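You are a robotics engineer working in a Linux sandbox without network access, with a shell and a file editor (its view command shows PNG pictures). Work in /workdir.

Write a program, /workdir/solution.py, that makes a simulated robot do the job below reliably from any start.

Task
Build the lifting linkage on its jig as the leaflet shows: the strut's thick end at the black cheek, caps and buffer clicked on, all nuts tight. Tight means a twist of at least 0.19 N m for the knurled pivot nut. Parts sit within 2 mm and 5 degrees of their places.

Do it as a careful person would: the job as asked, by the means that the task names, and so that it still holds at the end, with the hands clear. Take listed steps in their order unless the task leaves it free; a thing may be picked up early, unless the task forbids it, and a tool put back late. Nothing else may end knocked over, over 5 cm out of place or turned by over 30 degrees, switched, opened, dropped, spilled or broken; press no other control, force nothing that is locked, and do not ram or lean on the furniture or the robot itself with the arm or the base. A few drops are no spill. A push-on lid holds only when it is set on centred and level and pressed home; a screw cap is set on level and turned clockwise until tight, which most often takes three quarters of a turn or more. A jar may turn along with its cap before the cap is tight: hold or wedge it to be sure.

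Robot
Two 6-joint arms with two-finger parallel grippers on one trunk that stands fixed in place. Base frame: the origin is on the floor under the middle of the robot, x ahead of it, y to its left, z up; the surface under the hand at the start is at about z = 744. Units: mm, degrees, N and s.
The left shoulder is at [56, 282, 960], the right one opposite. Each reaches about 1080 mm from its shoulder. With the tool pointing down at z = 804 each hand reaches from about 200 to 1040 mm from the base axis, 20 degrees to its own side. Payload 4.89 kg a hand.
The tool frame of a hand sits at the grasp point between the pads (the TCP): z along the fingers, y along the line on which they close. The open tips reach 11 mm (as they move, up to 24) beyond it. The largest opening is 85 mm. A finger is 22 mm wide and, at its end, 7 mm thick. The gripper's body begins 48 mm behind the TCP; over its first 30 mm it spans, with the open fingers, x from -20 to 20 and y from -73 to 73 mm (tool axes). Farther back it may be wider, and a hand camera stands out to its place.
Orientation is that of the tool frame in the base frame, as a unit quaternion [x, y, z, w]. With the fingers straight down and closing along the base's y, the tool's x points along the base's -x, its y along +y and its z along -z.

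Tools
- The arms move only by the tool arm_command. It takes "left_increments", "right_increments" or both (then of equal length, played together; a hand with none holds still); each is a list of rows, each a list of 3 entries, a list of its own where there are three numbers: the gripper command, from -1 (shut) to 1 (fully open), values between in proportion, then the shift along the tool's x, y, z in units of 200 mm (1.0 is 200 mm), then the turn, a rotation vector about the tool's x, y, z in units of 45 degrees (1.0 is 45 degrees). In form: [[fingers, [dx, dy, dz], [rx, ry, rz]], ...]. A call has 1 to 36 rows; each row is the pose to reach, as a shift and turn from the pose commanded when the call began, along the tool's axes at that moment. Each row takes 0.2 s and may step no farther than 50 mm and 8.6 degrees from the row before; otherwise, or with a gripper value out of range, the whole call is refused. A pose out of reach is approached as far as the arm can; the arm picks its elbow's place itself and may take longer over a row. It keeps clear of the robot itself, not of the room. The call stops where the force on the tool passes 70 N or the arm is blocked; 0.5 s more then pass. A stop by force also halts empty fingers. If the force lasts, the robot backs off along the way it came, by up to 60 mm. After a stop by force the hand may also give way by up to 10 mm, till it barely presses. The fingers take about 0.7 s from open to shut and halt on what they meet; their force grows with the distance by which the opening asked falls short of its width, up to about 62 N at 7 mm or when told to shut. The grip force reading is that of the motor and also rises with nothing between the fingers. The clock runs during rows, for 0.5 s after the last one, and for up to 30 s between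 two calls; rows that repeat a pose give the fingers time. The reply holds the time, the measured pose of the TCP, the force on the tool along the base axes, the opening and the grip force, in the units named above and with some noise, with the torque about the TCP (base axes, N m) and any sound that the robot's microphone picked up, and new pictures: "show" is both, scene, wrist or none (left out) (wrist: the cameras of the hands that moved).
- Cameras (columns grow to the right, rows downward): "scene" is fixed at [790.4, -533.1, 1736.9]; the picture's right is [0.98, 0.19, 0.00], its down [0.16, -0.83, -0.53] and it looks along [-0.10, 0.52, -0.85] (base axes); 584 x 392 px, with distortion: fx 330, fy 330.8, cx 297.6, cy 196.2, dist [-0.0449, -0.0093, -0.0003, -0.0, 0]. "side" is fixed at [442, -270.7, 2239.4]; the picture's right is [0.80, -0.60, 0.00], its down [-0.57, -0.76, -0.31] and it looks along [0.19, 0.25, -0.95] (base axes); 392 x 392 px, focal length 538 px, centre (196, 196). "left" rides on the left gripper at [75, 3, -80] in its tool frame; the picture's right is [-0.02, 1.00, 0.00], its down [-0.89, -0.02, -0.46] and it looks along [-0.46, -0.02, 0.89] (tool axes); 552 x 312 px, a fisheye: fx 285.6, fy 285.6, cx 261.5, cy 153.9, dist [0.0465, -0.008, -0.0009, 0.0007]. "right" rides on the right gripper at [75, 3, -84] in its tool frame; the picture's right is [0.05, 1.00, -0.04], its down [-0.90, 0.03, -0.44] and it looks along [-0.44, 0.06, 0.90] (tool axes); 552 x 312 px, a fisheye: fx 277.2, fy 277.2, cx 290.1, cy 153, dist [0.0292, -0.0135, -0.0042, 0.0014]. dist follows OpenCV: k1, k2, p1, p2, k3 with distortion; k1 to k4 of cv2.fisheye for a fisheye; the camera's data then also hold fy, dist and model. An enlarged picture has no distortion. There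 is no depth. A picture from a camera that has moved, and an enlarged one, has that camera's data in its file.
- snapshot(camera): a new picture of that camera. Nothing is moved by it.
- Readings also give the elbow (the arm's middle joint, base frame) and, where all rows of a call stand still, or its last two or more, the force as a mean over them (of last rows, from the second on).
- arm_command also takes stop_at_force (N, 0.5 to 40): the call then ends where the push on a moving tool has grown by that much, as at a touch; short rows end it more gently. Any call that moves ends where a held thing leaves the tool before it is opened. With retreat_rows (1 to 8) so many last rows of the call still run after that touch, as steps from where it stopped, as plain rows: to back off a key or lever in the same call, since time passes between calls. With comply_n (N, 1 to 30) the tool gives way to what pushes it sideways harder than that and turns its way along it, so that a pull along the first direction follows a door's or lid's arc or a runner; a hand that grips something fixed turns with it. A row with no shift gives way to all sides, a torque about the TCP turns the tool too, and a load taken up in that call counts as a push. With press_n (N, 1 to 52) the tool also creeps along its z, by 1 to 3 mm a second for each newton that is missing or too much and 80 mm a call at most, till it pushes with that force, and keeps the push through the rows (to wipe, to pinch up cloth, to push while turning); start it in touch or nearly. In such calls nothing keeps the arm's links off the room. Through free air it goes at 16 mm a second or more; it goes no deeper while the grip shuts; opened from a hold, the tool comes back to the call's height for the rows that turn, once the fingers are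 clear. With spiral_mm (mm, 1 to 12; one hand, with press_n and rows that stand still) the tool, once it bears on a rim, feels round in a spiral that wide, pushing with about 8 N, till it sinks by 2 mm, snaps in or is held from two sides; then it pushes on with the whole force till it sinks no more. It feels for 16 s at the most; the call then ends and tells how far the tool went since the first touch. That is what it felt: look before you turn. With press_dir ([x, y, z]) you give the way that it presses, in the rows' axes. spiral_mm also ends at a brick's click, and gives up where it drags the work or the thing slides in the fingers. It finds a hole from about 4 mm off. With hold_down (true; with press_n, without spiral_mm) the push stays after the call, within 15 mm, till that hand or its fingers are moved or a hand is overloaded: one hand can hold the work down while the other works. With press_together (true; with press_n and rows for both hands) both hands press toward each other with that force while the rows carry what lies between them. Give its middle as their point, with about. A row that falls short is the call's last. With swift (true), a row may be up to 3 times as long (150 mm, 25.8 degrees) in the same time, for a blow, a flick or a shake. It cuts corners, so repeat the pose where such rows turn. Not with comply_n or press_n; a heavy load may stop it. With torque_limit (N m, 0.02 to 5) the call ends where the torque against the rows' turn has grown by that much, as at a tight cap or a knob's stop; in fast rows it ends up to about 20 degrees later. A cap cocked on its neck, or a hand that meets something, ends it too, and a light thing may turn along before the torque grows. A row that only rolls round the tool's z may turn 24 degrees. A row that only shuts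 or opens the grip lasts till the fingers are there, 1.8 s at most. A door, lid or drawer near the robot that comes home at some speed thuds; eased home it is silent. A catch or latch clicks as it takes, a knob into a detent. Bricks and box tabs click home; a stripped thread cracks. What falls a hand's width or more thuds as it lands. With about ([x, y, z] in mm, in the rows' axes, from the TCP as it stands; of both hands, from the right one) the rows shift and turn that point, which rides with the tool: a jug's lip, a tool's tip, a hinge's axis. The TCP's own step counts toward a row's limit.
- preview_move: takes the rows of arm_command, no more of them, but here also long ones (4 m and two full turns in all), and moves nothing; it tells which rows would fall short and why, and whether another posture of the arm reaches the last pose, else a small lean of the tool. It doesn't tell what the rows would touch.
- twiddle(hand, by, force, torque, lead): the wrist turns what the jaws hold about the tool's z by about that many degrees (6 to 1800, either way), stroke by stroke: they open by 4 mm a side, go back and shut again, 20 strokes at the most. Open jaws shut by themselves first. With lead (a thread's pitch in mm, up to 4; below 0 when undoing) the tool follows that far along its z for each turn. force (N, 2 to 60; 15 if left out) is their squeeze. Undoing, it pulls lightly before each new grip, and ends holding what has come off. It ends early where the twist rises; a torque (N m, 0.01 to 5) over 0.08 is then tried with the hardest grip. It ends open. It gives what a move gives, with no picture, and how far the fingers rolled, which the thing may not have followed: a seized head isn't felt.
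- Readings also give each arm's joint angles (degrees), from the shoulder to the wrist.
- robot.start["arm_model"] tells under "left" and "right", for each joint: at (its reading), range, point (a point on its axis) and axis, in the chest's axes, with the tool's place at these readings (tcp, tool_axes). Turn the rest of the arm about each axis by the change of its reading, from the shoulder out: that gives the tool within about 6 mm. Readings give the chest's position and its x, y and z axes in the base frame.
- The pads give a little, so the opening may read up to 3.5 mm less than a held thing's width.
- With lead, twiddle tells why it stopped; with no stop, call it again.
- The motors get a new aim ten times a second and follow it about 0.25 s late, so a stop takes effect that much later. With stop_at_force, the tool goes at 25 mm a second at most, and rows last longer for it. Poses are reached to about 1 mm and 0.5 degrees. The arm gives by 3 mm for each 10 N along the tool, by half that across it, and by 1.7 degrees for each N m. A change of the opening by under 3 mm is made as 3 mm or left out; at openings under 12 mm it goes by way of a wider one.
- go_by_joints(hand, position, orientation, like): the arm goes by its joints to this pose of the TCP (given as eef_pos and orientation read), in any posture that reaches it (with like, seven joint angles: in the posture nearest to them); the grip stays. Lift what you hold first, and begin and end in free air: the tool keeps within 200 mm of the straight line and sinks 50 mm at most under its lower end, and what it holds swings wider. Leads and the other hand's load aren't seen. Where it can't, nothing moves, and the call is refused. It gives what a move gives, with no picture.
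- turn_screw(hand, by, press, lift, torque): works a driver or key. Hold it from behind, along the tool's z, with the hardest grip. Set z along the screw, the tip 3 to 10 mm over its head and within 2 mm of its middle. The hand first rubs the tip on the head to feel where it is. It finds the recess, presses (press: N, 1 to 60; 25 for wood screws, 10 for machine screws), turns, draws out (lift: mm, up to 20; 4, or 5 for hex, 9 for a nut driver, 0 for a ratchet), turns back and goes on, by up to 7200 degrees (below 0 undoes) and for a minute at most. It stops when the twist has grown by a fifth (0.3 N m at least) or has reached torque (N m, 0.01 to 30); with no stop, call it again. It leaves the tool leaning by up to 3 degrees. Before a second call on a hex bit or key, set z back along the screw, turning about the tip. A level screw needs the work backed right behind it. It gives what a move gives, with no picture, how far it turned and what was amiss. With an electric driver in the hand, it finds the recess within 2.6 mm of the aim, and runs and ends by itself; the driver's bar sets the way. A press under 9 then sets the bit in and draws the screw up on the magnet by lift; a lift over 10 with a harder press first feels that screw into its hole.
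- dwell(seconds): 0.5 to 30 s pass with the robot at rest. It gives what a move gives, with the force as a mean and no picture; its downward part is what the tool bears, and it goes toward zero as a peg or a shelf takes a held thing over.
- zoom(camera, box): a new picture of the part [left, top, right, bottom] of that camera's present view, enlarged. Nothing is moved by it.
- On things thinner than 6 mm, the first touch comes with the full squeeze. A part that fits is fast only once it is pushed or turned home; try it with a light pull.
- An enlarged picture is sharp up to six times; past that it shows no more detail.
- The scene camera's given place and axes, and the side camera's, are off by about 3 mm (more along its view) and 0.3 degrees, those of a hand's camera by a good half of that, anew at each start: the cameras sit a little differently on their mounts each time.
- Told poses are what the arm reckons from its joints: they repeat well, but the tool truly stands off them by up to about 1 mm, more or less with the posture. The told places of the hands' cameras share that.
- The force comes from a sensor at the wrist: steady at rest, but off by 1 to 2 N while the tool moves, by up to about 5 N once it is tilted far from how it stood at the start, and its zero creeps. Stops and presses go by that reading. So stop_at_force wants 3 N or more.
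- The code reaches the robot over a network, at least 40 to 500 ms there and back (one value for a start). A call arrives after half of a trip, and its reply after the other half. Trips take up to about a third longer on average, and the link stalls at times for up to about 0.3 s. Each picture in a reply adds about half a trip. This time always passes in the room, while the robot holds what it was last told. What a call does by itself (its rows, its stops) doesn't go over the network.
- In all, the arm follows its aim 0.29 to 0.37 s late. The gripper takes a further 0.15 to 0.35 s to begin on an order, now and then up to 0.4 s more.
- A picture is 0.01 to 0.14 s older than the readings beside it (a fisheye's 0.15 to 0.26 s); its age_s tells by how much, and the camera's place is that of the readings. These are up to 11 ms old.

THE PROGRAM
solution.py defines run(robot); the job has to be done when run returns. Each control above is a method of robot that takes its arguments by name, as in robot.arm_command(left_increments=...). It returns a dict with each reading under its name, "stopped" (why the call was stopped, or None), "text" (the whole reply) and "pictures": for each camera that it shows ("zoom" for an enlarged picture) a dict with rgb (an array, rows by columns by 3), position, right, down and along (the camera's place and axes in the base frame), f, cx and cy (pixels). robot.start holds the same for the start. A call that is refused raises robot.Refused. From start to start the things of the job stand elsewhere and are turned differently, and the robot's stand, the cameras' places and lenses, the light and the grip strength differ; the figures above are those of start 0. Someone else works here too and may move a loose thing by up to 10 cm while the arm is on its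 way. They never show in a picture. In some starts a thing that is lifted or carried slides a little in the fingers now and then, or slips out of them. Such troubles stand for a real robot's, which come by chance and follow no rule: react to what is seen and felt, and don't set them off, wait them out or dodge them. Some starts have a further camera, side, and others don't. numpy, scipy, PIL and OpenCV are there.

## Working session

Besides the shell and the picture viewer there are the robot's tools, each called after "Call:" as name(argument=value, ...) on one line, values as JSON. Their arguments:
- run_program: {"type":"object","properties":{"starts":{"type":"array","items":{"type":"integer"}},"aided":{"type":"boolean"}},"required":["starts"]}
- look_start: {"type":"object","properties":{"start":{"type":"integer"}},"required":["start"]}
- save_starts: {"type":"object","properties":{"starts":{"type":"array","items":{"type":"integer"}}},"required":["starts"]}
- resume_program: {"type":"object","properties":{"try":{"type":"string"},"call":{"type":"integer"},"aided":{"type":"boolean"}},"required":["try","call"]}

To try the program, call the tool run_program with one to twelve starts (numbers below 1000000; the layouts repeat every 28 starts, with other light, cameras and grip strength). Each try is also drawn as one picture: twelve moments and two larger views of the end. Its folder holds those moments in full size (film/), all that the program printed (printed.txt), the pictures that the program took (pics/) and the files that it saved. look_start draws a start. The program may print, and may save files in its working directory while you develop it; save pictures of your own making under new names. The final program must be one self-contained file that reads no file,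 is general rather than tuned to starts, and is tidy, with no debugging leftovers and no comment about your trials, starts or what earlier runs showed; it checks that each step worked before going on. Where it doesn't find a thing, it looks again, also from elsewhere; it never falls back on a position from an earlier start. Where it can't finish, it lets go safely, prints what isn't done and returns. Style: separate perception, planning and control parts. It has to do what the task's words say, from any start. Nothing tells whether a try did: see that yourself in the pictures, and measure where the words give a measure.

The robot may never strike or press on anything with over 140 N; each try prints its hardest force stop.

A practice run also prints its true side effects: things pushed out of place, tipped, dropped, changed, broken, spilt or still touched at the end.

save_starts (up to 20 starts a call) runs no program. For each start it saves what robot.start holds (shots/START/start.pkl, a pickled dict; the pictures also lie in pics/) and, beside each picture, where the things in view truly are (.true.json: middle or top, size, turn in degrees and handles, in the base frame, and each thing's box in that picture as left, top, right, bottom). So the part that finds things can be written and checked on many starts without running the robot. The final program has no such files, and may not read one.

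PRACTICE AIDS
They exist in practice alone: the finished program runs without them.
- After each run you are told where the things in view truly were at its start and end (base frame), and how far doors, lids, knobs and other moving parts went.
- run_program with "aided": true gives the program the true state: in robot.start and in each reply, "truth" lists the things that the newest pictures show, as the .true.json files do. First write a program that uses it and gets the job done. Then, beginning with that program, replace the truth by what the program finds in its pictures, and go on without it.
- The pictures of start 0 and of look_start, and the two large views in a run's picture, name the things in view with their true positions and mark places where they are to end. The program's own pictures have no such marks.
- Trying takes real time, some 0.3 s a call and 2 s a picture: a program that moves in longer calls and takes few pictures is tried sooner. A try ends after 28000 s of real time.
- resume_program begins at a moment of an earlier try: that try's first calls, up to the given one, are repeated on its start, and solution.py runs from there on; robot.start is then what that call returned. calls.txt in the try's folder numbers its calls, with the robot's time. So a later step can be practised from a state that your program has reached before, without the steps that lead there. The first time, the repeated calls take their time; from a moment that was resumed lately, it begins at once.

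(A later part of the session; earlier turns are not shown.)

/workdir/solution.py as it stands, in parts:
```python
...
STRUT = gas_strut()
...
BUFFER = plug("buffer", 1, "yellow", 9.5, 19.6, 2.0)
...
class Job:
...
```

```bash
cd /workdir && cat dev/src/37_scene.py dev/src/35_survey.py
```

```text
@dataclass(eq=False)
class Part:
    kind: Kind
    pose: np.ndarray
    seat: Seat = None               # where it has been built in
    has_clicked: bool = False

    @property
    def solids(self):
        return self.kind.solids.at(self.pose)

    @property
    def points(self):
        return carry(self.pose, self.kind.skin)

    @property
    def middle(self):
        return carry(self.pose, self.kind.middle)

    @property
    def is_toppled(self):
        return self.kind.is_round and tilt_of(self.pose) > 40

    def is_over(self, pose):
        """Whether it would come into this pose by sinking straight down."""
        here = carry(self.pose, self.kind.footing)
        return not self.is_toppled and any(
            abs(here - carry(pose @ symmetry, self.kind.footing))[:, :2].max() < 2.5
            for symmetry in self.kind.symmetries)


class Scene:
    """What is known of the bench, the jig and the parts."""

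    def __init__(self, jig, survey):
        self.jig = jig
        self.bench = jig[2, 3] - JIG_HEIGHT
        self.parts = []
        self.felt = Solids()
        self._take_in(survey)
        self.map_bench(survey)

    @property
    def points(self):
        """Points on the jig and on all parts."""
        return np.vstack([carry(self.jig, JIG_RIM[:, :3])] + [part.points for part in self.parts])

    def map_bench(self, survey):
        """Maps the bare bench, and how high the things that are not parts may stand."""
        bare = survey.bare_bench(self.bench, self.points)
        top = survey.covered_by(np.argwhere(bare)[::50, ::-1] + survey.corner, 0)
        others = opened(top & ~bare, 3) & ~survey.covered_by(carry(self.jig, JIG_RIM[:, :3]), 8)
        bulky = others.copy()
        for part in self.parts:
            under = survey.covered_by(part.points, 12)
            bulky &= ~under
            if not part.kind.rests[0]:
                bare |= under & others
                others &= ~under
        depth = inland(opened(bulky, 25))
        self.corner = survey.corner
        self.room = inland(bare)
        self.leeway = inland(top & (depth == 0)) - inland(~top) - depth     # from its edge and tall things
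        self.relief = np.float32(np.where(depth > 0, np.minimum(80 + 2.5 * depth, 300),
                                          5 * opened(others, 5)))

    def _take_in(self, survey):
        """Adds the parts that the survey shows lying the right way up."""
        for kind in KINDS:
            for fit in survey.find(kind, self.bench + np.array(kind.rests)):
                part = Part(kind, fit.pose)
                if fit.support > kind.least_support and self.missing(kind) and self.is_new(part):
                    self._add(part)

    def _add(self, part):
        """Adds a part, no lower than the bench lets it lie."""
        part.pose = raised(part.pose, max(self.bench - part.points[:, 2].min(), 0))
        self.parts.append(part)

    def is_new(self, part):
        """Whether this part would lie where nothing else is known to be."""
        inside = carry(part.pose, part.kind.footing - 2.5 * UP)
        return np.mean(self.solids().distance(inside) < 1) < 0.3 and all(
            norm((other.middle - part.middle) * (1, 1, 0.4)) > 12
            for other in self.loose() if abs(other.kind.radius - part.kind.radius) < 40)

    def is_on_bench(self, part):
        """Whether this part would lie on the bench and outside tall things; a lost cheek is mapped as one."""
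        leeway, radius = sample(self.leeway, part.points[:, :2] - self.corner, -100), part.kind.radius
        return leeway.min() > -min(radius + 10, 40) and (radius < 100 or np.median(leeway) > 15)

    def misfit(self, part):
        """By how many mm this part would float in the air or be sunk into something."""
        gap = self.solids().distance(part.points).min()
        fixed = JIG_SOLIDS.at(self.jig) + union(other.solids for other in self.parts if other.seat)
        over_bench = part.points[:, 2].min() - self.bench
        stand = 22 if sample(self.relief, part.points[:, :2] - self.corner).any() else 0
        return max(-fixed.distance(part.points).min(), -over_bench, min(gap, over_bench - stand), 0)

    def confirm(self, part, views):
        """Takes in a supposed part, as these close views show it to lie; tells whether they bear it out."""
        kind = part.kind
        fit = identify(views, kind, part.pose, self.solids().near(part.middle, kind.radius + 64))
        upside_down = kind in (NUT, BAR) and fit.pose[2, 2] < 0
        part.pose = fit.pose @ shift(*2 * kind.middle) @ turn(x=180) if upside_down else fit.pose
        is_there = (fit.support > kind.least_close_support + 0.05 and fit.seen > 60
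                    and (kind.is_round or colours_agree(views, kind, part.pose))
                    and self.is_new(part) and self.is_on_bench(part) and self.misfit(part) < 3.5)
        if is_there:
            self._add(part)
        return is_there

    def gone_from(self, survey, place):
        """The loose parts near this place that the survey does not show where they were."""
        fits = {part: survey.fit(part.kind, part.pose)
                for part in self.loose() if norm(part.middle - place) < 200}
        return [part for part, fit in fits.items() if fit.seen and fit.support < 0.8 * part.kind.least_support
                or abs(carry(fit.pose, part.kind.skin) - part.points)[:, :2].max() > 3]

    def strays(self, survey):
        """The places of small things where the bench should be bare, from the survey's middle outward."""
        covered = ~survey.bare_bench(self.bench, self.points)
        cells = np.dstack(np.indices(covered.shape)[::-1])
        covered &= sample(self.free_room(), cells + survey.corner - self.corner) > 3
        stats, middles = cv2.connectedComponentsWithStats(np.uint8(opened(covered, 4)))[2:]
        middles = middles[stats[:, cv2.CC_STAT_AREA] < 1500]
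        return survey.corner + middles[norm(2 * middles - survey.size, axis=1).argsort()]

    def suspects(self, survey, kind):
        """Poses near which a lost part of this kind may lie, the likeliest first."""
        heights = self.bench + np.arange(0, 56, 5 if kind.is_round else 10)
        if kind in (CAP, BUFFER, BUSH):
            fits = survey.find_by_hue(kind, heights)
        else:
            fits = [fit for fit in survey.find(kind, heights, 8) if self.is_new(Part(kind, fit.pose))]
            if kind is NUT:     # which shows no ring when it stands on its edge
                fits += [Fit(shift(*place, self.bench + 3), 0.6) for place in self.strays(survey)[:1]]
            fits.sort(key=lambda fit: self.misfit(Part(kind, fit.pose)) / 60 - fit.support)
        known = [part for part in self.parts if part.kind is kind or {kind, part.kind} == {BUFFER, BUSH}]
        chosen = []
        for part in (Part(kind, fit.pose) for fit in fits):
            is_apart = all(norm((other.middle - part.middle)[:2]) > 14 for other in known + chosen)
            if is_apart and self.is_on_bench(part):
                chosen.append(part)
        return [part.pose for part in chosen]

    def missing(self, kind):
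        return kind.count - sum(part.kind is kind for part in self.parts)

    def is_filled(self, seat):
        return any(part.seat is seat for part in self.parts)

    def loose(self, kind=None):
        return [part for part in self.parts if part.seat is None and kind in (None, part.kind)]

    def in_the_way_of(self, seat):
        """The loose parts that lie where this seat's part has to go."""
        space = seat.kind.solids.at(self.jig @ seat.pose)
        return [part for part in self.loose() if space.distance(part.points).min() < 6]

    def crowding(self, parts):
        """The two loose parts that lie closest to these, if they lie within a finger's width."""
        space = union(part.solids for part in parts)
        gaps = {part: space.distance(part.points).min() for part in self.loose() if part not in parts}
        return [part for part in sorted(gaps, key=gaps.get)[:2] if gaps[part] < 22]

    def solids(self, without=None):
        return JIG_SOLIDS.at(self.jig) + union(part.solids for part in self.parts if part is not without)

    def heights(self, without):
        """A map of how high over the bench things stand."""
        heights = np.zeros_like(self.relief)
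        prisms = [carry(pose, lattice(*zip(-half, half))) for pose, half, _ in self.solids(without).prisms]
        for corners in sorted(prisms, key=lambda corners: corners[:, 2].max()):
            hull = cv2.convexHull(np.int32(corners[:, :2] - self.corner))
            cv2.fillConvexPoly(heights, hull, corners[:, 2].max() - self.bench)
        return np.maximum(heights, self.relief)

    def free_room(self, without=None):
        """A map of how far the bench is bare around each place."""
        return np.minimum(self.room, inland(self.heights(without) == 0))

    def over_ground(self, points):
        """How far each point is above the bench or what else stands on it."""
        return points[:, 2] - self.bench - sample(self.relief, points[:, :2] - self.corner)

    def floor_under(self, points):
        """The height of the flat, bare surface that lies under all these points, if there is one."""
        if sample(self.room, points[:, :2] - self.corner).min() > 18:
            return self.bench
        on_jig = (abs(carry(inv(self.jig), points)[:, :2]) < (85, 68)).all()
        return self.jig[2, 3] if on_jig else None

    def assembly_edges(self, without=None):
        """The edges of the jig and of what is built on it, in the jig's frame."""
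        return np.vstack([JIG_MARKS] + [edges_at(part.seat.pose, part.kind.edges)
                                        for part in self.parts if part.seat and part is not without])
class Survey:
    """Views from high up, laid over each other as maps of the bench with 1 mm cells."""

    def __init__(self, views, corner=(300, -820), size=(840, 1640)):
        self.views, self.corner, self.size = views, np.array(corner, float), size
        self._edge_maps = {}

    def _flattened(self, view, image, height):
        """An image from this view as a map of the plane at this height, and where that map is valid."""
        cells = lattice((0, 100), (0, 100)) + place_of(view.pose)[:2] - self.corner
        pixels = view.project(np.c_[cells + self.corner, np.full(4, height)])
        warp = cv2.getPerspectiveTransform(np.float32(pixels), np.float32(cells))
        return [cv2.warpPerspective(layer, warp, self.size) for layer in (image, view.uncovered)]

    def edge_map(self, height):
        """The edges on which the views agree if they lie at this height."""
        height = round(height)
        if height not in self._edge_maps:
            total = np.zeros((*self.size[::-1], 2), np.float32)
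            count = np.zeros(self.size[::-1], np.float32)
            for view in self.views:
                image, valid = self._flattened(view, view.rgb, height)
                x, y, width, depth = cv2.boundingRect(np.uint8(valid > 0.5))
                part = np.s_[y:y + depth + 1, x:x + width + 1]
                total[part] += thin_edges(*gradients(image[part]), view.faint) * valid[part][..., None]
                count += valid
            self._edge_maps[height] = np.float16(total / np.maximum(count, 1)[..., None])
        return np.float32(self._edge_maps[height])

    def matches(self, edges, height, headings, cell, number):
        """The best places (x, y, heading) for a flat outline at this height, searched cell by cell."""
        found = widened(self.edge_map(height), max(1.2, 0.8 * cell))[::cell, ::cell]
        rows, columns = found.shape[:2]
        edges = edges[np.linspace(0, len(edges) - 1, min(len(edges), 110)).astype(int)]
        rim = int(norm(edges[:, :2], axis=1).max() / cell) + 2
        layers = [np.pad(found[..., k], rim) for k in range(2)]
        best, best_heading = np.zeros((2, rows, columns), np.float32)
        for angle in headings:
            turned = edges_at(turn(z=angle), edges)
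            score = np.zeros_like(best)
            for (x, y), (a, b) in zip(np.int32(np.rint(turned[:, :2] / cell)) + rim,
                                      -doubled(turned[:, 3:5])):
                first, second = (layer[y:y + rows, x:x + columns] for layer in layers)
                score += cv2.addWeighted(first, a, second, b, 0)
            best_heading[score > best] = angle
            best = np.maximum(best, score)
        peaks = np.argwhere((best == ndimage.maximum_filter(best, 7)) & (best > 0.15 * len(edges)))
        peaks = sorted(map(tuple, peaks), key=lambda peak: -best[peak])[:number]
        return [(*(self.corner + cell * np.array(peak[::-1])), best_heading[peak]) for peak in peaks]

    def find_jig(self, heights):
        edges = np.vstack([JIG_MARKS, JIG_RIM])
        fits = []
        for height in heights:
            for x, y, angle in self.matches(edges, height, np.arange(0, 180, 2.0), 5, 2):
                for way_round in (0, 180):
                    guess = shift(x, y, height) @ turn(z=angle + way_round)
                    fits.append(Matcher(self.views, edges, guess, Solids())
                                .refine(guess, (9, 9, 15, 0, 0, 3), (5, 4, 3, 3, 2, 2, 2)))
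        best = max(fits, key=lambda fit: fit.support, default=None)
        return best.pose if best and best.support > 0.3 else None

    def fit(self, kind, guess, tilt=1.5):
        freedom = (4, 4, 2, 0, 0, 0) if kind.is_round else (4, 4, 3, tilt, tilt, 3)
        matcher = Matcher(self.views, kind.edges, guess, kind.solids.at(guess))
        return matcher.refine(guess, freedom, (3, 2, 1.5, 1.2, 1.2))

    def find(self, kind, heights, tilt=1.5):
        """Fits of this kind of part lying about level with its frame at these heights, the best first."""
        flat = kind.edges[(abs(kind.edges[:, 2] - kind.face) < 3.5) & (abs(kind.edges[:, 5]) < 0.5)].copy()
        flat[:, :3] += flat[:, 6:] * np.cross(flat[:, 3:6], UP)
        cell = 1 if kind.is_round else 3
        headings = [0] if kind.is_round else np.arange(0, 360 if kind is STRUT else 180, 200 / kind.radius)
        fits = []
        for height in heights:
            for x, y, angle in self.matches(flat, height + kind.face, headings, cell, 12 + 8 * kind.count):
                for way_round in (0, 180) if len(kind.symmetries) == 1 else (0,):
                    guess = shift(x, y, height) @ turn(z=angle + way_round)
                    if colours_agree(self.views, kind, guess):
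                        fits.append(self.fit(kind, guess, tilt))
        return best_first(fits)

    def find_by_hue(self, kind, heights):
        """Poses at which the views agree on a patch of this kind's colour, the clearest first."""
        masks = [view.tinted(kind.colours[0][0]) for view in self.views]
        best, best_height = np.zeros((2, *self.size[::-1]), np.float32)
        for height in heights:
            total, count = 0.0, 0.5
            for view, mask in zip(self.views, masks):
                patches, valid = self._flattened(view, mask, height + kind.middle[2])
                total, count = total + patches * valid, count + valid
            score = cv2.GaussianBlur((total / count) ** 3, (0, 0), 0.7 * kind.radius)
            best_height[score > best] = height
            best = np.maximum(best, score)
        peaks = np.argwhere((best == ndimage.maximum_filter(best, 15)) & (best > 0.03))
        fits = [Fit(shift(*self.corner + (x, y), best_height[y, x]), best[y, x]) for y, x in peaks]
        return best_first(fits)

    def bare_bench(self, height, things):
        """A map of where the bench is bare. Its colour is the commonest one around the things."""
        total, count = 0.0, 1e-6
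        for view in self.views:
            image, valid = self._flattened(view, view.rgb, height)
            weight = inland(valid > 0.9).clip(0, 60)[..., None]
            total, count = total + image / np.float32(view.camera.white) * weight, count + weight
        shades = np.log(np.float32(cv2.medianBlur(np.uint8(np.clip(200 * total / count, 1, 255)), 7)))
        shades -= np.median(shades[self.covered_by(things, 40)], axis=0)
        light = shades.mean(2)
        alike = (norm(shades - light[..., None], axis=2) < 0.1) & (abs(light) < 0.4)
        patches = cv2.connectedComponents(np.uint8(opened(alike, 2)))[1]
        return ~opened(patches != np.bincount(patches[patches > 0]).argmax(), 3)

    def covered_by(self, points, margin):
        """A map of the convex patch that holds these points, with a margin."""
        patch = np.zeros(self.size[::-1], np.uint8)
        hull = cv2.convexHull(np.int32(points[:, :2] - self.corner))
        cv2.fillConvexPoly(patch, hull, 1)
        return cv2.polylines(patch, [hull], True, 1, 2 * margin + 1) > 0


def inland(mask):
    """How far each cell lies within the mask."""
    return cv2.distanceTransform(np.uint8(mask), cv2.DIST_L2, 3)


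def opened(mask, radius):
    """The mask without what is too narrow for a disc of this radius."""
    disc = cv2.getStructuringElement(cv2.MORPH_ELLIPSE, (2 * radius + 1,) * 2)
    return cv2.morphologyEx(np.uint8(mask), cv2.MORPH_OPEN, disc) > 0
```

```bash
cd /workdir && cat dev/src/20_models.py
```

```text
# ======================================================================================
# Models of the hand, the jig and the parts
# ======================================================================================

FULL_OPENING = 85.4
FIRM = 52.0
POINTING_DOWN = turn(y=180)


def tip_reach(opening):
    """How far the fingertips stand beyond the TCP; the fingers swing on links."""
    return np.sqrt(57.5 ** 2 - (37 - (FULL_OPENING - opening) / 2) ** 2) - 33


def finger_solids(opening):
    """Both fingers and the palm, in the tool frame."""
    y, tip = opening / 2, tip_reach(opening)
    link = shift(0, 13.2, -77.5) @ turn(x=-np.degrees(np.arcsin((y - 5.7) / 57.5)))
    finger = (box((-11, 11), (y, y + 8), (tip - 38, tip))
              + box((-8, 8), (y + 8, y + 15), (tip - 32, tip - 10))
              + box((-14, 14), (y + 2, y + 22), (tip - 46, tip - 32))
              + box((-14, 14), (y + 14, y + 32), (-85, tip - 44))
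              + box((-20, 20), (-6, 6), (0, 63.5)).at(link))
    return finger + finger.at(turn(z=180)) + box((-38, 38), (-42, 42), (-150, -66), 30)


def finger_points(opening):
    """Points on the hand's outside, its camera included, in the tool frame."""
    y, tip = opening / 2, tip_reach(opening)
    levels = ((0, 11, 8), (5, 11, 8), (10, 11, 13), (17, 11, 15), (25, 11, 17), (33, 14, 21),
              (40, 20, 25), (46, 20, 32), (60, 20, 34))
    finger = np.vstack([lattice(np.linspace(-x, x, 6), np.linspace(y, y + out, 3), [tip - back])
                        for back, x, out in levels])
    body = lattice(np.linspace(-55, 100, 14), [-20, 0, 20], [-66])
    return np.vstack([finger, finger * (1, -1, 1), body])


POCKET_X, PIN_Y, EYE_X = 140.0, 42.0, 122.4
JIG_HEIGHT = 10.0
THREAD_PITCH, THREAD_LENGTH = 1.5, 9.0
JIG_HALF = (204.0, 84.0)
PINS = ((0, -PIN_Y), (0, PIN_Y))
COLUMN_STUD, HEAD_STUD, BUFFER_PEG = (18, -10), (-18, 10), (-14, 0)

# The jig's frame lies in the middle of its top face, with x from COLUMN to HEAD.
JIG_MARKS = np.vstack([frame(24, 50, 0, (s * POCKET_X, 0)) for s in (-1, 1)]
                      + [frame(30, 8, 0, (s * 62, -72)) for s in (-1, 1)]
                      + [ring(5.35, 0.2, at) for at in product((-194, 194), (-74, 74))])
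JIG_RIM = frame(*JIG_HALF, 0, corner=8)
JIG_GUIDES = union((box((-35.3, 35.3), (62.3, 69.3), (0, 6.7))
                    + box((28.3, 35.3), (45, 62.3), (0, 6.7))
                    + box((-35.3, -28.3), (45, 62.3), (0, 6.7))).at(shift(x) @ turn(z=angle))
                   for x in (-POCKET_X, POCKET_X) for angle in (0, 180))
JIG_SOLIDS = JIG_GUIDES + box(*[(-half, half) for half in JIG_HALF], (-JIG_HEIGHT, 0), 6)


@dataclass(frozen=True, eq=False)
class Grasp:
    tool: np.ndarray                # the tool's pose in the part's frame
    width: float
    cost: float
    slack: float = 7.0              # by how much wider the fingers come and go

    @property
    def opening(self):
        return self.width + self.slack

    @cached_property
    def points(self):
        """The outside of the hand, open and shut, in the tool frame."""
        return np.vstack([finger_points(self.opening), finger_points(self.width)[::3]])


def grasps(at, width, floor, yaws=(0,), pitches=(0,), depth=7.0, cost=0.0, about=np.eye(4)):
    """Grasps of a point, pitched about the closing axis, with the fingertips kept above a floor."""
    result = []
    for yaw, pitch in product(yaws, sorted({sign * pitch for pitch in pitches for sign in (-1, 1)})):
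        slant = np.radians(abs(pitch))
        beyond = min(depth, (at[2] - floor - 11 * np.sin(slant)) / np.cos(slant))
        aside = np.sign(pitch) * min(5.0, 11 * np.tan(slant)) * (beyond < 3)
        tool = (shift(*at) @ about @ turn(z=yaw) @ POINTING_DOWN @ turn(y=pitch)
                @ shift(aside, 0, beyond + abs(aside) * np.tan(slant) - tip_reach(width)))
        result.append(Grasp(tool, width, cost))
    return result


def plate_grasps():
    """Grasps across a cheek; the shallow ones serve where it leans with one edge on the bench."""
    return [grasp for y in (0, -12, 12, -24, 24, -36, 36)
            for floor, pitches, cost in ((1.3, (0, 8, 16), 0), (4.2, (0,), 20))
            for grasp in grasps((0, y, 4.5), 56, floor, (-90, 90), pitches, cost=cost + (y / 16) ** 2)]


ROUND_PITCHES = (0, 8, 16, 24, 32, 40)


@dataclass(frozen=True, eq=False)
class Kind:
    """A kind of part. Its frame has z upward when the part is built in."""
    name: str
    count: int
    solids: Solids
    edges: np.ndarray
    face: float                     # height of the flat outline by which it is searched for
    colours: tuple                  # pairs of a colour's name and points that show it
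    least_support: float            # below this, a fit from afar is taken for something else
    grasps: list
    pushes: tuple                   # where fingertips can push it home: x, y, z and their opening
    symmetries: tuple = (np.eye(4),)
    rests: tuple = (0.0,)           # heights of its frame over the bench, as it may be found
    rolls: tuple = (0,)             # the angles about its length at which it may lie or be let go
    least_close_support: float = 0.45
    ribs: tuple = ()                # lines that show well only when it stands on its edge

    def edges_in(self, pose):
        return np.vstack([self.edges, *self.ribs]) if abs(pose[2, 2]) < 0.3 else self.edges

    @cached_property
    def radius(self):
        return norm(self.edges[:, :2], axis=1).max()

    @cached_property
    def skin(self):
        return self.solids.skin()

    @cached_property
    def middle(self):
        return self.face / 2 * UP

    @cached_property
    def tumbles(self):
        """The turns about its middle by which it may have come to lie after a fall."""
        if self.is_round:
            turns = [turn(z=angle) @ turn(y=tilt) for tilt in range(0, 181, 30)
                     for angle in (range(0, 360, 20 if tilt == 90 else 30) if tilt % 180 else [0])]
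        else:
            depth, length = np.ptp(self.edges[:, 1::-1], axis=0)
            turns = [turn(y=pitch) @ turn(x=roll)
                     for roll in np.union1d(self.rolls, np.linspace(-20, 20, 3 + 2 * int(depth / 60)))
                     for pitch in np.linspace(-16, 16, 3 + 2 * int(length / 50))]
        return [shift(*self.middle) @ turned @ shift(*-self.middle) for turned in turns]

    @property
    def footing(self):
        return self.colours[0][1]

    @property
    def is_round(self):
        return self.symmetries is ANY_TURN


ANY_TURN = tuple(turn(z=angle) for angle in range(0, 360, 15))
HALF_TURN = (np.eye(4), turn(z=180))
PLATE = box((-28, 28), (-62, 62), (0, 7.6), 5)
PLATE_RIM = frame(28, 62, 7.4, corner=6)


def pinned_cheek(name, colour, stud, pegs):
    solids = PLATE + post(7, (8, 15), stud) + post(4, (15, 28.3), stud)
    edges = [PLATE_RIM, ring(7, 14.6, stud), ring(4, 28.3, stud), ring(2.7, 29.6, stud)]
    for at in PINS:
        solids += post(6, (8, 39.7), at) + post(5, (39.7, 55.7), at)
        edges += [ring(6, 39.7, at), ring(4.6, 55.7, at), ring(3.6, 56.5, at),
                  outline(6, (*at, 20), (*at, 38), 3)]
    for at in pegs:
        solids += post(4, (8, 15.6), at)
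        edges += [ring(4, 15.6, at), ring(2.7, 17, at)]
    by_pin = [grasp for at in PINS for grasp in grasps(
        (*at, 33), 12, 10, range(0, 360, 45), (0, 15, 30), depth=12, cost=8)]
    by_pin = [grasp for grasp in by_pin
              if solids.distance(carry(grasp.tool, finger_points(grasp.opening))).min() > 2]
    return Kind(name, 1, solids, np.vstack(edges), 7.4,
                ((colour, lattice((-20, 20), (-54, -30, 30, 54), [8])),), 0.52, plate_grasps() + by_pin,
                tuple((*at, 56.5, 0) for at in PINS))


def outer_cheek(name, colour):
    edges = np.vstack([frame(28, 62, 8, corner=6)] + [ring(6.3, 8, at) for at in PINS])
    return Kind(name, 1, PLATE, edges, 8.0, ((colour, lattice((-18, 18), (-52, -20, 20, 52), [8])),),
                0.55, plate_grasps(), ((0, -19, 8, 0), (0, 19, 8, 0)), HALF_TURN, rests=(12.0, 0.0))


def linkage_bar():
    """One that has fallen on its side is taken by its faces, leant over and let drop flat."""
    eyes = ((-POCKET_X, 0), (POCKET_X, 0))
    solids = box((-128, 128), (-13, 13), (0, 21.5)) + union(post(16.4, (0, 21), at) for at in eyes)
    top = np.vstack([ring(*rim, at) for at in eyes for rim in ((9.9, 21), (10.9, 22), (16.4, 21.5))]
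                    + [line((-124, y, 21.5), (124, y, 21.5), 5) for y in (-12.9, 12.9)])
    holds = [grasp for x in (0, -15, 15, -30, 30, -45, 45)
             for floor, pitches, cost in ((3, (0, 10, 20), 0), (12, (0,), 20))
             for grasp in grasps((x, 0, 12), 26, floor, (0,), pitches, 9, cost + (x / 10) ** 2)]
    holds += [grasp for x, roll in product((0, -30, 30), (-90, 90))
              for grasp in grasps((x, 0, 11), 22, 0, depth=1, cost=(x / 10) ** 2, about=turn(x=roll))]
    return Kind("linkage bar", 2, solids, np.vstack([top, edges_at(shift(z=21.5) @ turn(x=180), top)]), 21.5,
                (("metal", lattice(range(-120, 121, 30), [0], [16])),), 0.54, holds,
                ((-118, 0, 22, 0), (118, 0, 22, 0)), HALF_TURN,
                rolls=(0, -42, 42, 90), least_close_support=0.48)


def gas_strut():
    """Its frame lies on its axis between the eyes, with x from the thick end to the rod's."""
    eyes = ((-EYE_X, 0), (EYE_X, 0))
    solids = ((post(9.3, (-108.4, 19.5)) + post(3.9, (-114, 114))).at(turn(y=90))
              + union(post(9, (-3.3, 3.3), at) for at in eyes))
    edges = [ring(radius, side * z, at) for at in eyes for side in (-1, 1)
             for radius, z in ((4.4, 3.35), (5, 4), (8.4, 4), (9, 3.35))]
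    edges += [outline(9.3, (-105, 0, 0), (17, 0, 0), 2.5), outline(3.9, (24, 0, 0), (104, 0, 0), 3)]
    edges += [edges_at(turn(y=90), ring(9.4, x)) for x in (-60, -31.5)]
    colours = (("black", lattice((-100, -85, -70, -20, -5, 10), [0], [0])),
               ("white", lattice((-50, -46, -42), [0], [0])))
    holds = grasps((-30, 0, 0), 18.6, -11, (0, 180), (0, 12, 24))
    holds += [grasp for x, cost in ((-30, 2), (-60, 16), (0, 16)) for roll in range(-90, 90, 10)
              for grasp in grasps((x, 0, 0), 18.6, -4, (0, 180), cost=cost, about=turn(x=roll))]
    return Kind("gas strut", 1, solids, np.vstack(edges), 0.0, colours, 0.42, holds,
                ((-90, 0, 9.3, 0), (95, 0, 3.9, 0)), (np.eye(4), turn(x=180)),
                rests=(20.0, 12.0), rolls=tuple(range(-80, 91, 10)), least_close_support=0.33)


def plug(name, count, colour, radius, height, chamfer):
    """A closed plastic cylinder that is pushed on to a stud."""
    shoulder, top = height - chamfer, radius - chamfer
    edges = [ring(radius, shoulder), ring(top, height), ring(radius, 0.3), ring(4.6, 0),
             outline(radius, (0, 0, 1), (0, 0, shoulder))]
    return Kind(name, count, post(radius, (0, shoulder)) + post(top, (shoulder, height)),
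                np.vstack(edges), shoulder, ((colour, ring(top / 2, height)[::4, :3]),), 0.56,
                grasps((0, 0, 0.6 * height), 2 * radius, 1.5, pitches=ROUND_PITCHES),
                ((0, 0, height, 0),), ANY_TURN)


COLUMN_CHEEK = pinned_cheek("pinned column cheek", "black", COLUMN_STUD, [BUFFER_PEG])
HEAD_CHEEK = pinned_cheek("pinned head cheek", "white", HEAD_STUD, [])
OUTER_COLUMN_CHEEK = outer_cheek("outer column cheek", "black")
OUTER_HEAD_CHEEK = outer_cheek("outer head cheek", "white")
BAR = linkage_bar()
STRUT = gas_strut()
CAP = plug("eye cap", 2, "red", 7.9, 9.6, 1.1)
BUFFER = plug("buffer", 1, "yellow", 9.5, 19.6, 2.0)
BUSH = Kind("flanged bush", 4, post(14, (0, 2.7)) + post(9.5, (2.7, 23.7)),
            np.vstack([ring(13.9, 2.7), ring(9.5, 23.7), ring(8.3, 25.6), ring(6.9, 25.6),
                       ring(13.9, 0.3), ring(6.9, 0), outline(9.5, (0, 0, 8), (0, 0, 23))]),
            24.6, (("bronze", ring(8.2, 25)[::4, :3]), ("hole", ring(2, 25)[::5, :3])), 0.39,
            grasps((0, 0, 17), 19, 6, pitches=ROUND_PITCHES, depth=9), ((0, 0, 3, 22),), ANY_TURN)
NUT = Kind("knurled pivot nut", 4, post(13.9, (0, 12)),
           np.vstack([ring(5.3, 12), ring(13.8, 12), ring(5.3, 0), ring(13.2, 0)]),
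           12.0, (("metal", ring(9.5, 12)[::4, :3]), ("hole", ring(1.5, 12)[::5, :3])), 0.63,
           grasps((0, 0, 7), 27.8, 2.5, pitches=ROUND_PITCHES), ((0, 0, 12, 15),), ANY_TURN,
           least_close_support=0.36,
           ribs=tuple(edges_at(turned, line((13.8, 0, 1), (13.8, 0, 11))) for turned in ANY_TURN))
KINDS = (COLUMN_CHEEK, HEAD_CHEEK, OUTER_COLUMN_CHEEK, OUTER_HEAD_CHEEK, BAR, STRUT,
         CAP, BUFFER, BUSH, NUT)

# Each colour as a share of white, and the least and the most by which the light may scale it.
COLOURS = {"white": ((0.9, 0.88, 0.85), 0.7, 1.5), "black": ((0.25, 0.25, 0.25), 0.2, 1.6),
           "metal": ((0.55, 0.54, 0.52), 0.6, 2.0), "hole": ((0.05, 0.05, 0.04), 0.0, 4.0),
           "red": ((0.82, 0.26, 0.18), 0.6, 1.4), "yellow": ((0.95, 0.78, 0.2), 0.7, 1.4),
           "bronze": ((0.43, 0.36, 0.19), 0.6, 1.6)}


@dataclass(frozen=True, eq=False)
class Seat:
    """Where a part belongs, in the jig's frame."""
    kind: Kind
    where: str
    pose: np.ndarray
    entry: float                    # how far above its place the part first meets a pin or a guide
    force: float = 15.0             # the push that it may take to get there

    @property
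    def clicks(self):
        return self.kind in (CAP, BUFFER)

    def __str__(self):
        return f"{self.kind.name} {self.where}"


def leaflet():
    """The seats in the order of the leaflet."""
    column, head = shift(-POCKET_X), shift(POCKET_X)
    studs = {"column": column @ shift(*COLUMN_STUD), "head": head @ shift(*HEAD_STUD)}
    rows = {"rear": PIN_Y, "front": -PIN_Y}
    pins = {f"on the {row} {end} pin": cheek @ shift(0, y)
            for end, cheek in (("column", column), ("head", head)) for row, y in rows.items()}
    slant = np.degrees(np.arctan2(*place_of(studs["head"])[1::-1]))
    return [Seat(COLUMN_CHEEK, "in its pocket", column, 6.7),
            Seat(HEAD_CHEEK, "in its pocket", head, 6.7),
            Seat(STRUT, "on the studs", shift(z=19) @ turn(z=slant), 14.6),
            *(Seat(CAP, f"on the {end} stud", raised(stud, 23), 6.6, FIRM) for end, stud in studs.items()),
            Seat(BUFFER, "on its peg", column @ shift(*BUFFER_PEG, 8), 9.0, FIRM),
            *(Seat(BUSH, where, raised(pin, 8), 48.5) for where, pin in pins.items()),
            *(Seat(BAR, f"on the {row} bushes", shift(0, y, 11.2), 22.4, FIRM) for row, y in rows.items()),
            Seat(OUTER_COLUMN_CHEEK, "on its pins", raised(column, 33.6), 22.9),
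            Seat(OUTER_HEAD_CHEEK, "on its pins", raised(head, 33.6), 22.9),
            *(Seat(NUT, where, raised(pin, 41.6), 14.9) for where, pin in pins.items())]
```

```bash
cd /workdir && cat runs/046_start21/printed.txt; ls runs/046_start21; cut -c1-170 runs/046_start21/calls.txt | sed -n '130,260p'
```

```text
Setback with the gas strut on the studs: the right arm was stopped (stopped in row 5 (right hand): the held thing left the tool).
Stopped: the right arm was stopped (stopped in row 5 (right hand): the held thing left the tool). Not done: gas strut on the studs, eye cap on the column stud, eye cap on the head stud, buffer on its peg, flanged bush on the rear column pin, flanged bush on the front column pin, flanged bush on the rear head pin, flanged bush on the front head pin, linkage bar on the rear bushes, linkage bar on the front bushes, outer column cheek on its pins, outer head cheek on its pins, knurled pivot nut on the rear column pin, knurled pivot nut on the front column pin, knurled pivot nut on the rear head pin, knurled pivot nut on the front head pin.
calls.txt
film
film.png
pics
printed.txt
solution.py
130 321.0 s arm_command
131 321.2 s zoom
132 321.6 s zoom
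133 325.4 s arm_command
134 325.6 s zoom
135 327.8 s arm_command
136 328.0 s zoom
137 330.4 s arm_command
138 332.3 s arm_command
139 332.6 s zoom
140 334.7 s arm_command
141 334.9 s zoom
142 337.6 s arm_command
143 337.8 s zoom
144 341.5 s arm_command
145 343.2 s arm_command
146 345.2 s arm_command
147 359.1 s arm_command
148 359.4 s zoom
149 359.8 s zoom
150 372.8 s arm_command
151 373.1 s zoom
152 373.4 s zoom
153 377.1 s arm_command
154 377.3 s zoom
155 379.6 s arm_command
156 379.8 s zoom
157 382.2 s arm_command
158 384.1 s arm_command
159 384.3 s zoom
160 386.5 s arm_command
161 386.7 s zoom
162 389.3 s arm_command
163 389.5 s zoom
164 393.2 s arm_command
165 394.9 s arm_command
166 396.8 s arm_command
167 410.6 s arm_command
168 410.8 s zoom
169 411.2 s zoom
170 423.9 s arm_command
171 424.2 s zoom
172 424.5 s zoom
173 428.1 s arm_command
174 428.4 s zoom
175 428.8 s zoom
176 431.1 s arm_command
177 431.3 s zoom
178 433.8 s arm_command
179 435.7 s arm_command
180 435.9 s zoom
181 438.1 s arm_command
182 438.3 s zoom
183 440.9 s arm_command
184 441.1 s zoom
185 444.7 s arm_command
186 446.5 s arm_command
187 448.4 s arm_command
188 462.2 s arm_command
189 462.4 s zoom
190 462.8 s zoom
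191 475.9 s arm_command
192 476.2 s zoom
193 476.6 s zoom
194 480.2 s arm_command
195 480.4 s zoom
196 482.6 s arm_command
197 482.8 s zoom
198 485.2 s arm_command
199 487.1 s arm_command
200 487.4 s zoom
201 489.5 s arm_command
202 489.8 s zoom
203 492.6 s arm_command
204 492.9 s zoom
205 496.6 s arm_command
206 498.3 s arm_command
207 500.2 s arm_command
208 513.9 s arm_command
209 514.2 s zoom
210 514.5 s zoom
211 527.3 s arm_command
212 527.5 s zoom
213 527.8 s zoom
214 531.3 s arm_command
215 531.5 s zoom
216 533.7 s arm_command
217 534.0 s zoom
218 536.4 s arm_command
219 538.3 s arm_command
220 538.5 s zoom
221 540.6 s arm_command
222 540.9 s zoom
223 543.6 s arm_command
224 543.9 s zoom
225 547.2 s arm_command
226 549.4 s arm_command
227 551.5 s arm_command
228 564.7 s arm_command
229 565.0 s zoom
230 565.4 s zoom
231 577.9 s arm_command
232 578.1 s zoom
233 578.4 s zoom
234 582.0 s arm_command
235 582.3 s zoom
236 584.4 s arm_command
237 584.7 s zoom
238 587.0 s arm_command
239 589.0 s arm_command
240 589.2 s zoom
241 591.1 s arm_command
242 592.9 s arm_command
243 594.8 s arm_command
244 598.3 s arm_command
245 598.6 s zoom
246 601.3 s arm_command
247 601.5 s zoom
248 604.2 s arm_command
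249 604.4 s zoom
250 611.8 s arm_command
251 612.1 s zoom
252 616.1 s arm_command
253 616.4 s zoom
254 620.5 s arm_command
255 620.7 s zoom
256 637.8 s arm_command
```

View /workdir/runs/046_start21/film.png

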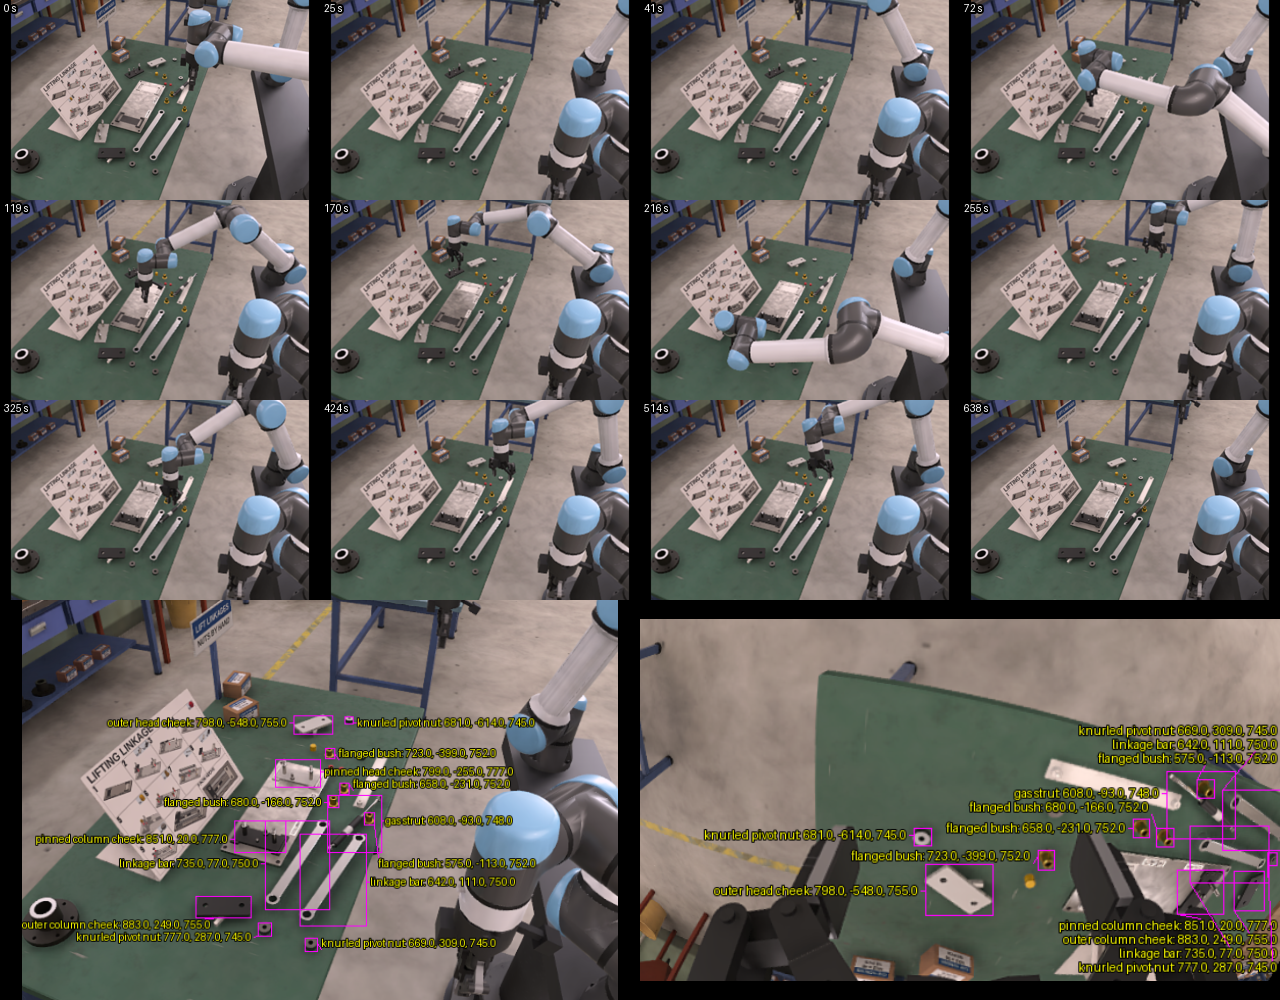

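```bash
cd /workdir && cat dev/off.py; cat dev/build.py; cat dev/dbg.py; cat dev/drv.py; ls runs/046_start21/pics | head -5;  ls runs/046_start21/pics | tail -5
```

```text
from load import *
import sol, gzip
cv2.setNumThreads(1)
sol.log=print
class U(pickle.Unpickler):
    def persistent_load(s,i): return None if i[0]=='robot' else getattr(sol,i[1]) if i[0]=='cls' else [k for k in KINDS if k.name==i[1]][0]
def unp(run,name):
    r=U(gzip.open('/workdir/runs/%s/%s.pkl'%(run,name))).load(); sc=r[0] if isinstance(r,tuple) else r.scene
    if not hasattr(sc,'leeway') or sc.leeway.min()==0:
        top=np.zeros(sc.room.shape,np.uint8); cv2.fillConvexPoly(top,cv2.convexHull(np.int32(np.argwhere(sc.room>0)[::50,::-1])),1); sc.leeway=inland((top>0)&(sc.relief<50))-inland(top==0)-inland(sc.relief>50)
    return r
import re,os
class Views:
    """views by call number, rebuilt from log + pics + state00"""
    def __init__(s,run):
        s.d='/workdir/runs/'+run; s.job=unp(run,'state00'); arm={}
        for l in open(s.d+'/log.txt'):
            m=re.match(r'  #(\d+) \w+ (\w) .* o ([-\d.]+) ',l)
            if m: arm[int(m[1])]=('left' if m[2]=='l' else 'right',float(m[3]))
        s.info={}; k=0; last=None
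        for n in range(1,max(arm)+4):
            if n in arm: last=arm[n]
            else: k+=1; s.info[n]=(k,last)
    def __getitem__(s,n):
        k,(side,o)=s.info[n]; f=sorted(glob.glob(s.d+'/pics/*_zoom.json'),key=lambda f:int(f.split('/')[-1].split('_')[0]))[k-3][:-5]
        pic=json.load(open(f+'.json')); pic['rgb']=cv2.imread(f+'.png')[...,::-1].copy()
        v=View(pic,s.job.hands[side].camera,o); v.n=n; return v
    def of(s,F):
        for l in open(s.d+'/log.txt'):
            if l.startswith('   F%d identify'%F): return [s[n] for n in eval(l[l.index('['):])]
def show(ims,cols=3,scale=1,name='a'): mont([i[...,::-1].copy() for i in ims],'/workdir/view/%s.png'%name,cols,scale)

def survey_of(W,n):
    sc,kind,ns,corner,size,_=unp(W.d.split('/')[-1],'scene%03d'%n); return sc,kind,Survey([W[k] for k in ns],corner,size)
import sys, glob
src='\n\n'.join(open(f).read().strip('\n')+'\n' for f in sorted(glob.glob('/workdir/dev/src/*.py')))
open('/workdir/dev/sol.py','w').write(src)
for d in sys.argv[1:]: src+='\n\n'+open(f'/workdir/dev/{d}.py').read()
open('/workdir/solution.py','w').write(src)
import pickle, time, sys, traceback
np.set_printoptions(suppress=True, precision=2, linewidth=200)
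cv2.setNumThreads(1)
LOG=open('log.txt','a'); PICS=[]; NCALL=[0]; SPENT={}
def log(*a): print(*a,file=LOG,flush=True)
class Spy:
    def __init__(s,r): s._r=r; s.start=r.start; s.Refused=r.Refused
    def __getattr__(s,n):
        f=getattr(s._r,n)
        def g(**k):
            t0=time.time(); r=f(**k); NCALL[0]+=1; dt=time.time()-t0; SPENT[n]=SPENT.get(n,0)+dt
            if n in ('zoom','snapshot'): return r
            h=k.get('hand') or ('left' if 'left_increments' in k else 'right')
            extra=[l for l in r['text'].split('\n') if not l.startswith(('left','right','chest','time'))]
            log('  #%d'%NCALL[0],n[:3],h[0],'rows',len(k.get(h+'_increments',[])),{a:(np.round(np.array(b,float),2).tolist()) for a,b in k.items() if 'incr' not in a and a!='hand'} or '','t',r.get('time'),'r%.0f'%dt,'p',r.get(h+'_eef_pos'),'F',r.get(h+'_contact_force'),'M',r.get(h+'_wrist_torque'),'o',r.get(h+'_opening'),r.get(h+'_gripper_force'),' | '.join(extra)[:330])
            return r
        return g
_vi=View.__init__
def _init(s,picture,camera,opening):
    _vi(s,picture,camera,opening); s.n=NCALL[0]
    PICS.append(dict(n=s.n,picture={k:v for k,v in picture.items() if k!='rgb'},told=camera.told_mount,mount=camera.mount,opening=opening,cam=id(camera)))
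View.__init__=_init
def savepics(): pickle.dump(PICS,open('pics.pkl','wb')); pickle.dump(FITS,open('fits.pkl','wb'))
FITS=[]; DEPTH=[0]
def _wrapfit(name):
    f=getattr(Matcher,name)
    def g(s,*a,**k):
        DEPTH[0]+=1; r=f(s,*a,**k); DEPTH[0]-=1
        fr=sys._getframe(1)
        while fr.f_code.co_name.startswith('<'): fr=fr.f_back
        who=fr.f_code.co_name
        if DEPTH[0]==0 and who not in ('fit','find_jig','calibrate','fitted'):
            A=k.get('axes',np.eye(3))
            FITS.append(dict(who=who,views=[v.n for v,_,_ in s.shown],edges=[np.float32(e) for _,e,_ in s.shown],guess=s.guess,pose=r.pose))
            log('   F%d'%(len(FITS)-1),who,'sup %.2f n %d'%(r.support,r.seen),(place_of(r.pose)-place_of(s.guess))@A,turn_of(r.pose@inv(s.guess))@A)
        return r
    setattr(Matcher,name,g)
_wrapfit('refine'); _wrapfit('search')
_ti=Trouble.__init__
def _tinit(s,*a,**k): _ti(s,*a,**k); log('TROUBLE',type(s).__name__,a[:1])
Trouble.__init__=_tinit
class _P(pickle.Pickler):
    def persistent_id(s,o):
        if isinstance(o,Spy): return ('robot',)
        if isinstance(o,Kind): return ('kind',o.name)
        if isinstance(o,type) and globals().get(o.__name__) is o and o.__module__==Job.__module__: return ('cls',o.__name__)
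class _U(pickle.Unpickler):
    def persistent_load(s,i): return s.robot if i[0]=='robot' else globals()[i[1]] if i[0]=='cls' else [k for k in KINDS if k.name==i[1]][0]
_jb=Job.build; _ALL=leaflet()
def _build(s,seat):
    log('SEAT',[str(x) for x in _ALL].index(str(seat)),seat,'call',NCALL[0],'cpu %.0f'%time.process_time(),{k:round(v) for k,v in SPENT.items()},'t=',max(h.reply['time'] for h in s.hands.values()))
    try:
        with open('state%02d.pkl'%([str(x) for x in _ALL].index(str(seat))),'wb') as f:
            import gzip
            with gzip.GzipFile(fileobj=f,mode='wb',compresslevel=1) as z: _P(z).dump(s)
    except Exception as e: log('nosave',e)
    savepics(); return _jb(s,seat)
Job.build=_build
_fp=Fitter.pick
def _pick(s,leg):
    part=leg.part
    a=part.pose@leg.taken_as@leg.grasp.tool
    log(' LEG',leg.side,part.kind.name,'last' if leg.is_last else 'stop','cost %.1f w %.0f'%(leg.cost,leg.grasp.width),place_of(part.pose).round(),lean_and_yaw(a).round(),'->',place_of(leg.goal).round(1),lean_and_yaw(leg.goal@leg.grasp.tool).round())
    return _fp(s,leg)
Fitter.pick=_pick
_fg=Fitter.gap
def _gap(s,g): r=_fg(s,g); log('   gap %.2f'%r); return r
Fitter.gap=_gap
_idf=identify
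def identify(views,kind,guess,screens):
    r=_idf(views,kind,guess,screens); m=Matcher(views,kind.edges,r.pose,screens+kind.solids.at(r.pose))
    FITS.append(dict(who='identify',views=[v.n for v,_,_ in m.shown],all=[v.n for v in views],edges=[np.float32(e) for _,e,_ in m.shown],guess=guess,pose=r.pose,kind=kind.name,screens=screens.prisms))
    log('   F%d identify'%(len(FITS)-1),[v.n for v in views]); return r
_sus=Scene.suspects
def _suspects(s,survey,kind):
    import gzip
    with gzip.open('scene%03d.pkl'%NCALL[0],'wb',compresslevel=1) as z: _P(z).dump((s,kind,[v.n for v in survey.views],survey.corner,survey.size,[v.camera.white for v in survey.views]))
    r=_sus(s,survey,kind); log('   SUSPECTS',NCALL[0],[place_of(p).round().tolist() for p in r[:4]]); return r
Scene.suspects=_suspects
def restore(robot,path,call):
    import gzip
    u=_U(gzip.open(path)); u.robot=robot; job=u.load()
    for h in job.hands.values(): h.reply=robot.start
    NCALL[0]=call
    return job
go=run
def run(robot):
    t=time.time()
    try: go(Spy(robot))
    except Exception: log(traceback.format_exc())
    finally: savepics(); log('END real %.0f cpu %.0f mem %d'%(time.time()-t,time.process_time(),__import__('resource').getrusage(0).ru_maxrss/1024))
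def go(robot):
    job=restore(robot,'/workdir/runs/036_start56/state00.pkl',56)
    sc=job.scene; L=job.todo
    for k,spot in enumerate(((560,-430),(620,600))):
      try:
        part=min(sc.loose(NUT),key=lambda p:norm(p.middle[:2]-spot)); side='left' if spot[1]>0 else 'right'
        job.call_on(side); f=job.fitters[side]; h=f.hand
        g=NUT.grasps[0]; part.pose=shift(*place_of(part.pose))
        f.pick(Leg(part,side,g,np.eye(4),part.pose,False,0)); f.lift()
        goal=shift(*job.planner._open_spots(part)[0]+(0,0,14))@turn(y=90)@shift(z=-6)
        log('goal tool',lean_and_yaw(f.holding_at(goal)))
        f.set_down(goal); log('TIPPED',k)
        job.find_anew(part)
        for _ in range(4):
            part=sc.loose(NUT)[-1]; log('  tilt',tilt_of(part.pose))
            if not part.is_toppled: break
            leg=job.planner.best_leg([part])
            if leg is None: break
            try: job.carry(leg,L[14])
            except Trouble: pass
      except Trouble: job.withdraw()
    job.withdraw()
000_left.json
000_left.png
000_right.json
000_right.png
000_scene.json
290_zoom.png
292_zoom.json
292_zoom.png
294_zoom.json
294_zoom.png
```

```bash
cd /workdir && cp -r dev/src dev/src_v046 && cp solution.py dev/solution_v046.py && cat > dev/short.py <<'EOF'
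_adv=Job.advance; _N={}
def _advance(s,seat):
    import gzip
    _N[str(seat)]=_N.get(str(seat),0)+1
    with gzip.open('adv%03d.pkl'%NCALL[0],'wb',compresslevel=1) as z: _P(z).dump(s)
    if _N[str(seat)]>(4 if seat.kind is STRUT else 2) or seat.kind is BUFFER: raise RuntimeError('enough')
    return _adv(s,seat)
Job.advance=_advance
EOF
python3 dev/build.py dbg short
```

```text
(no output)
```

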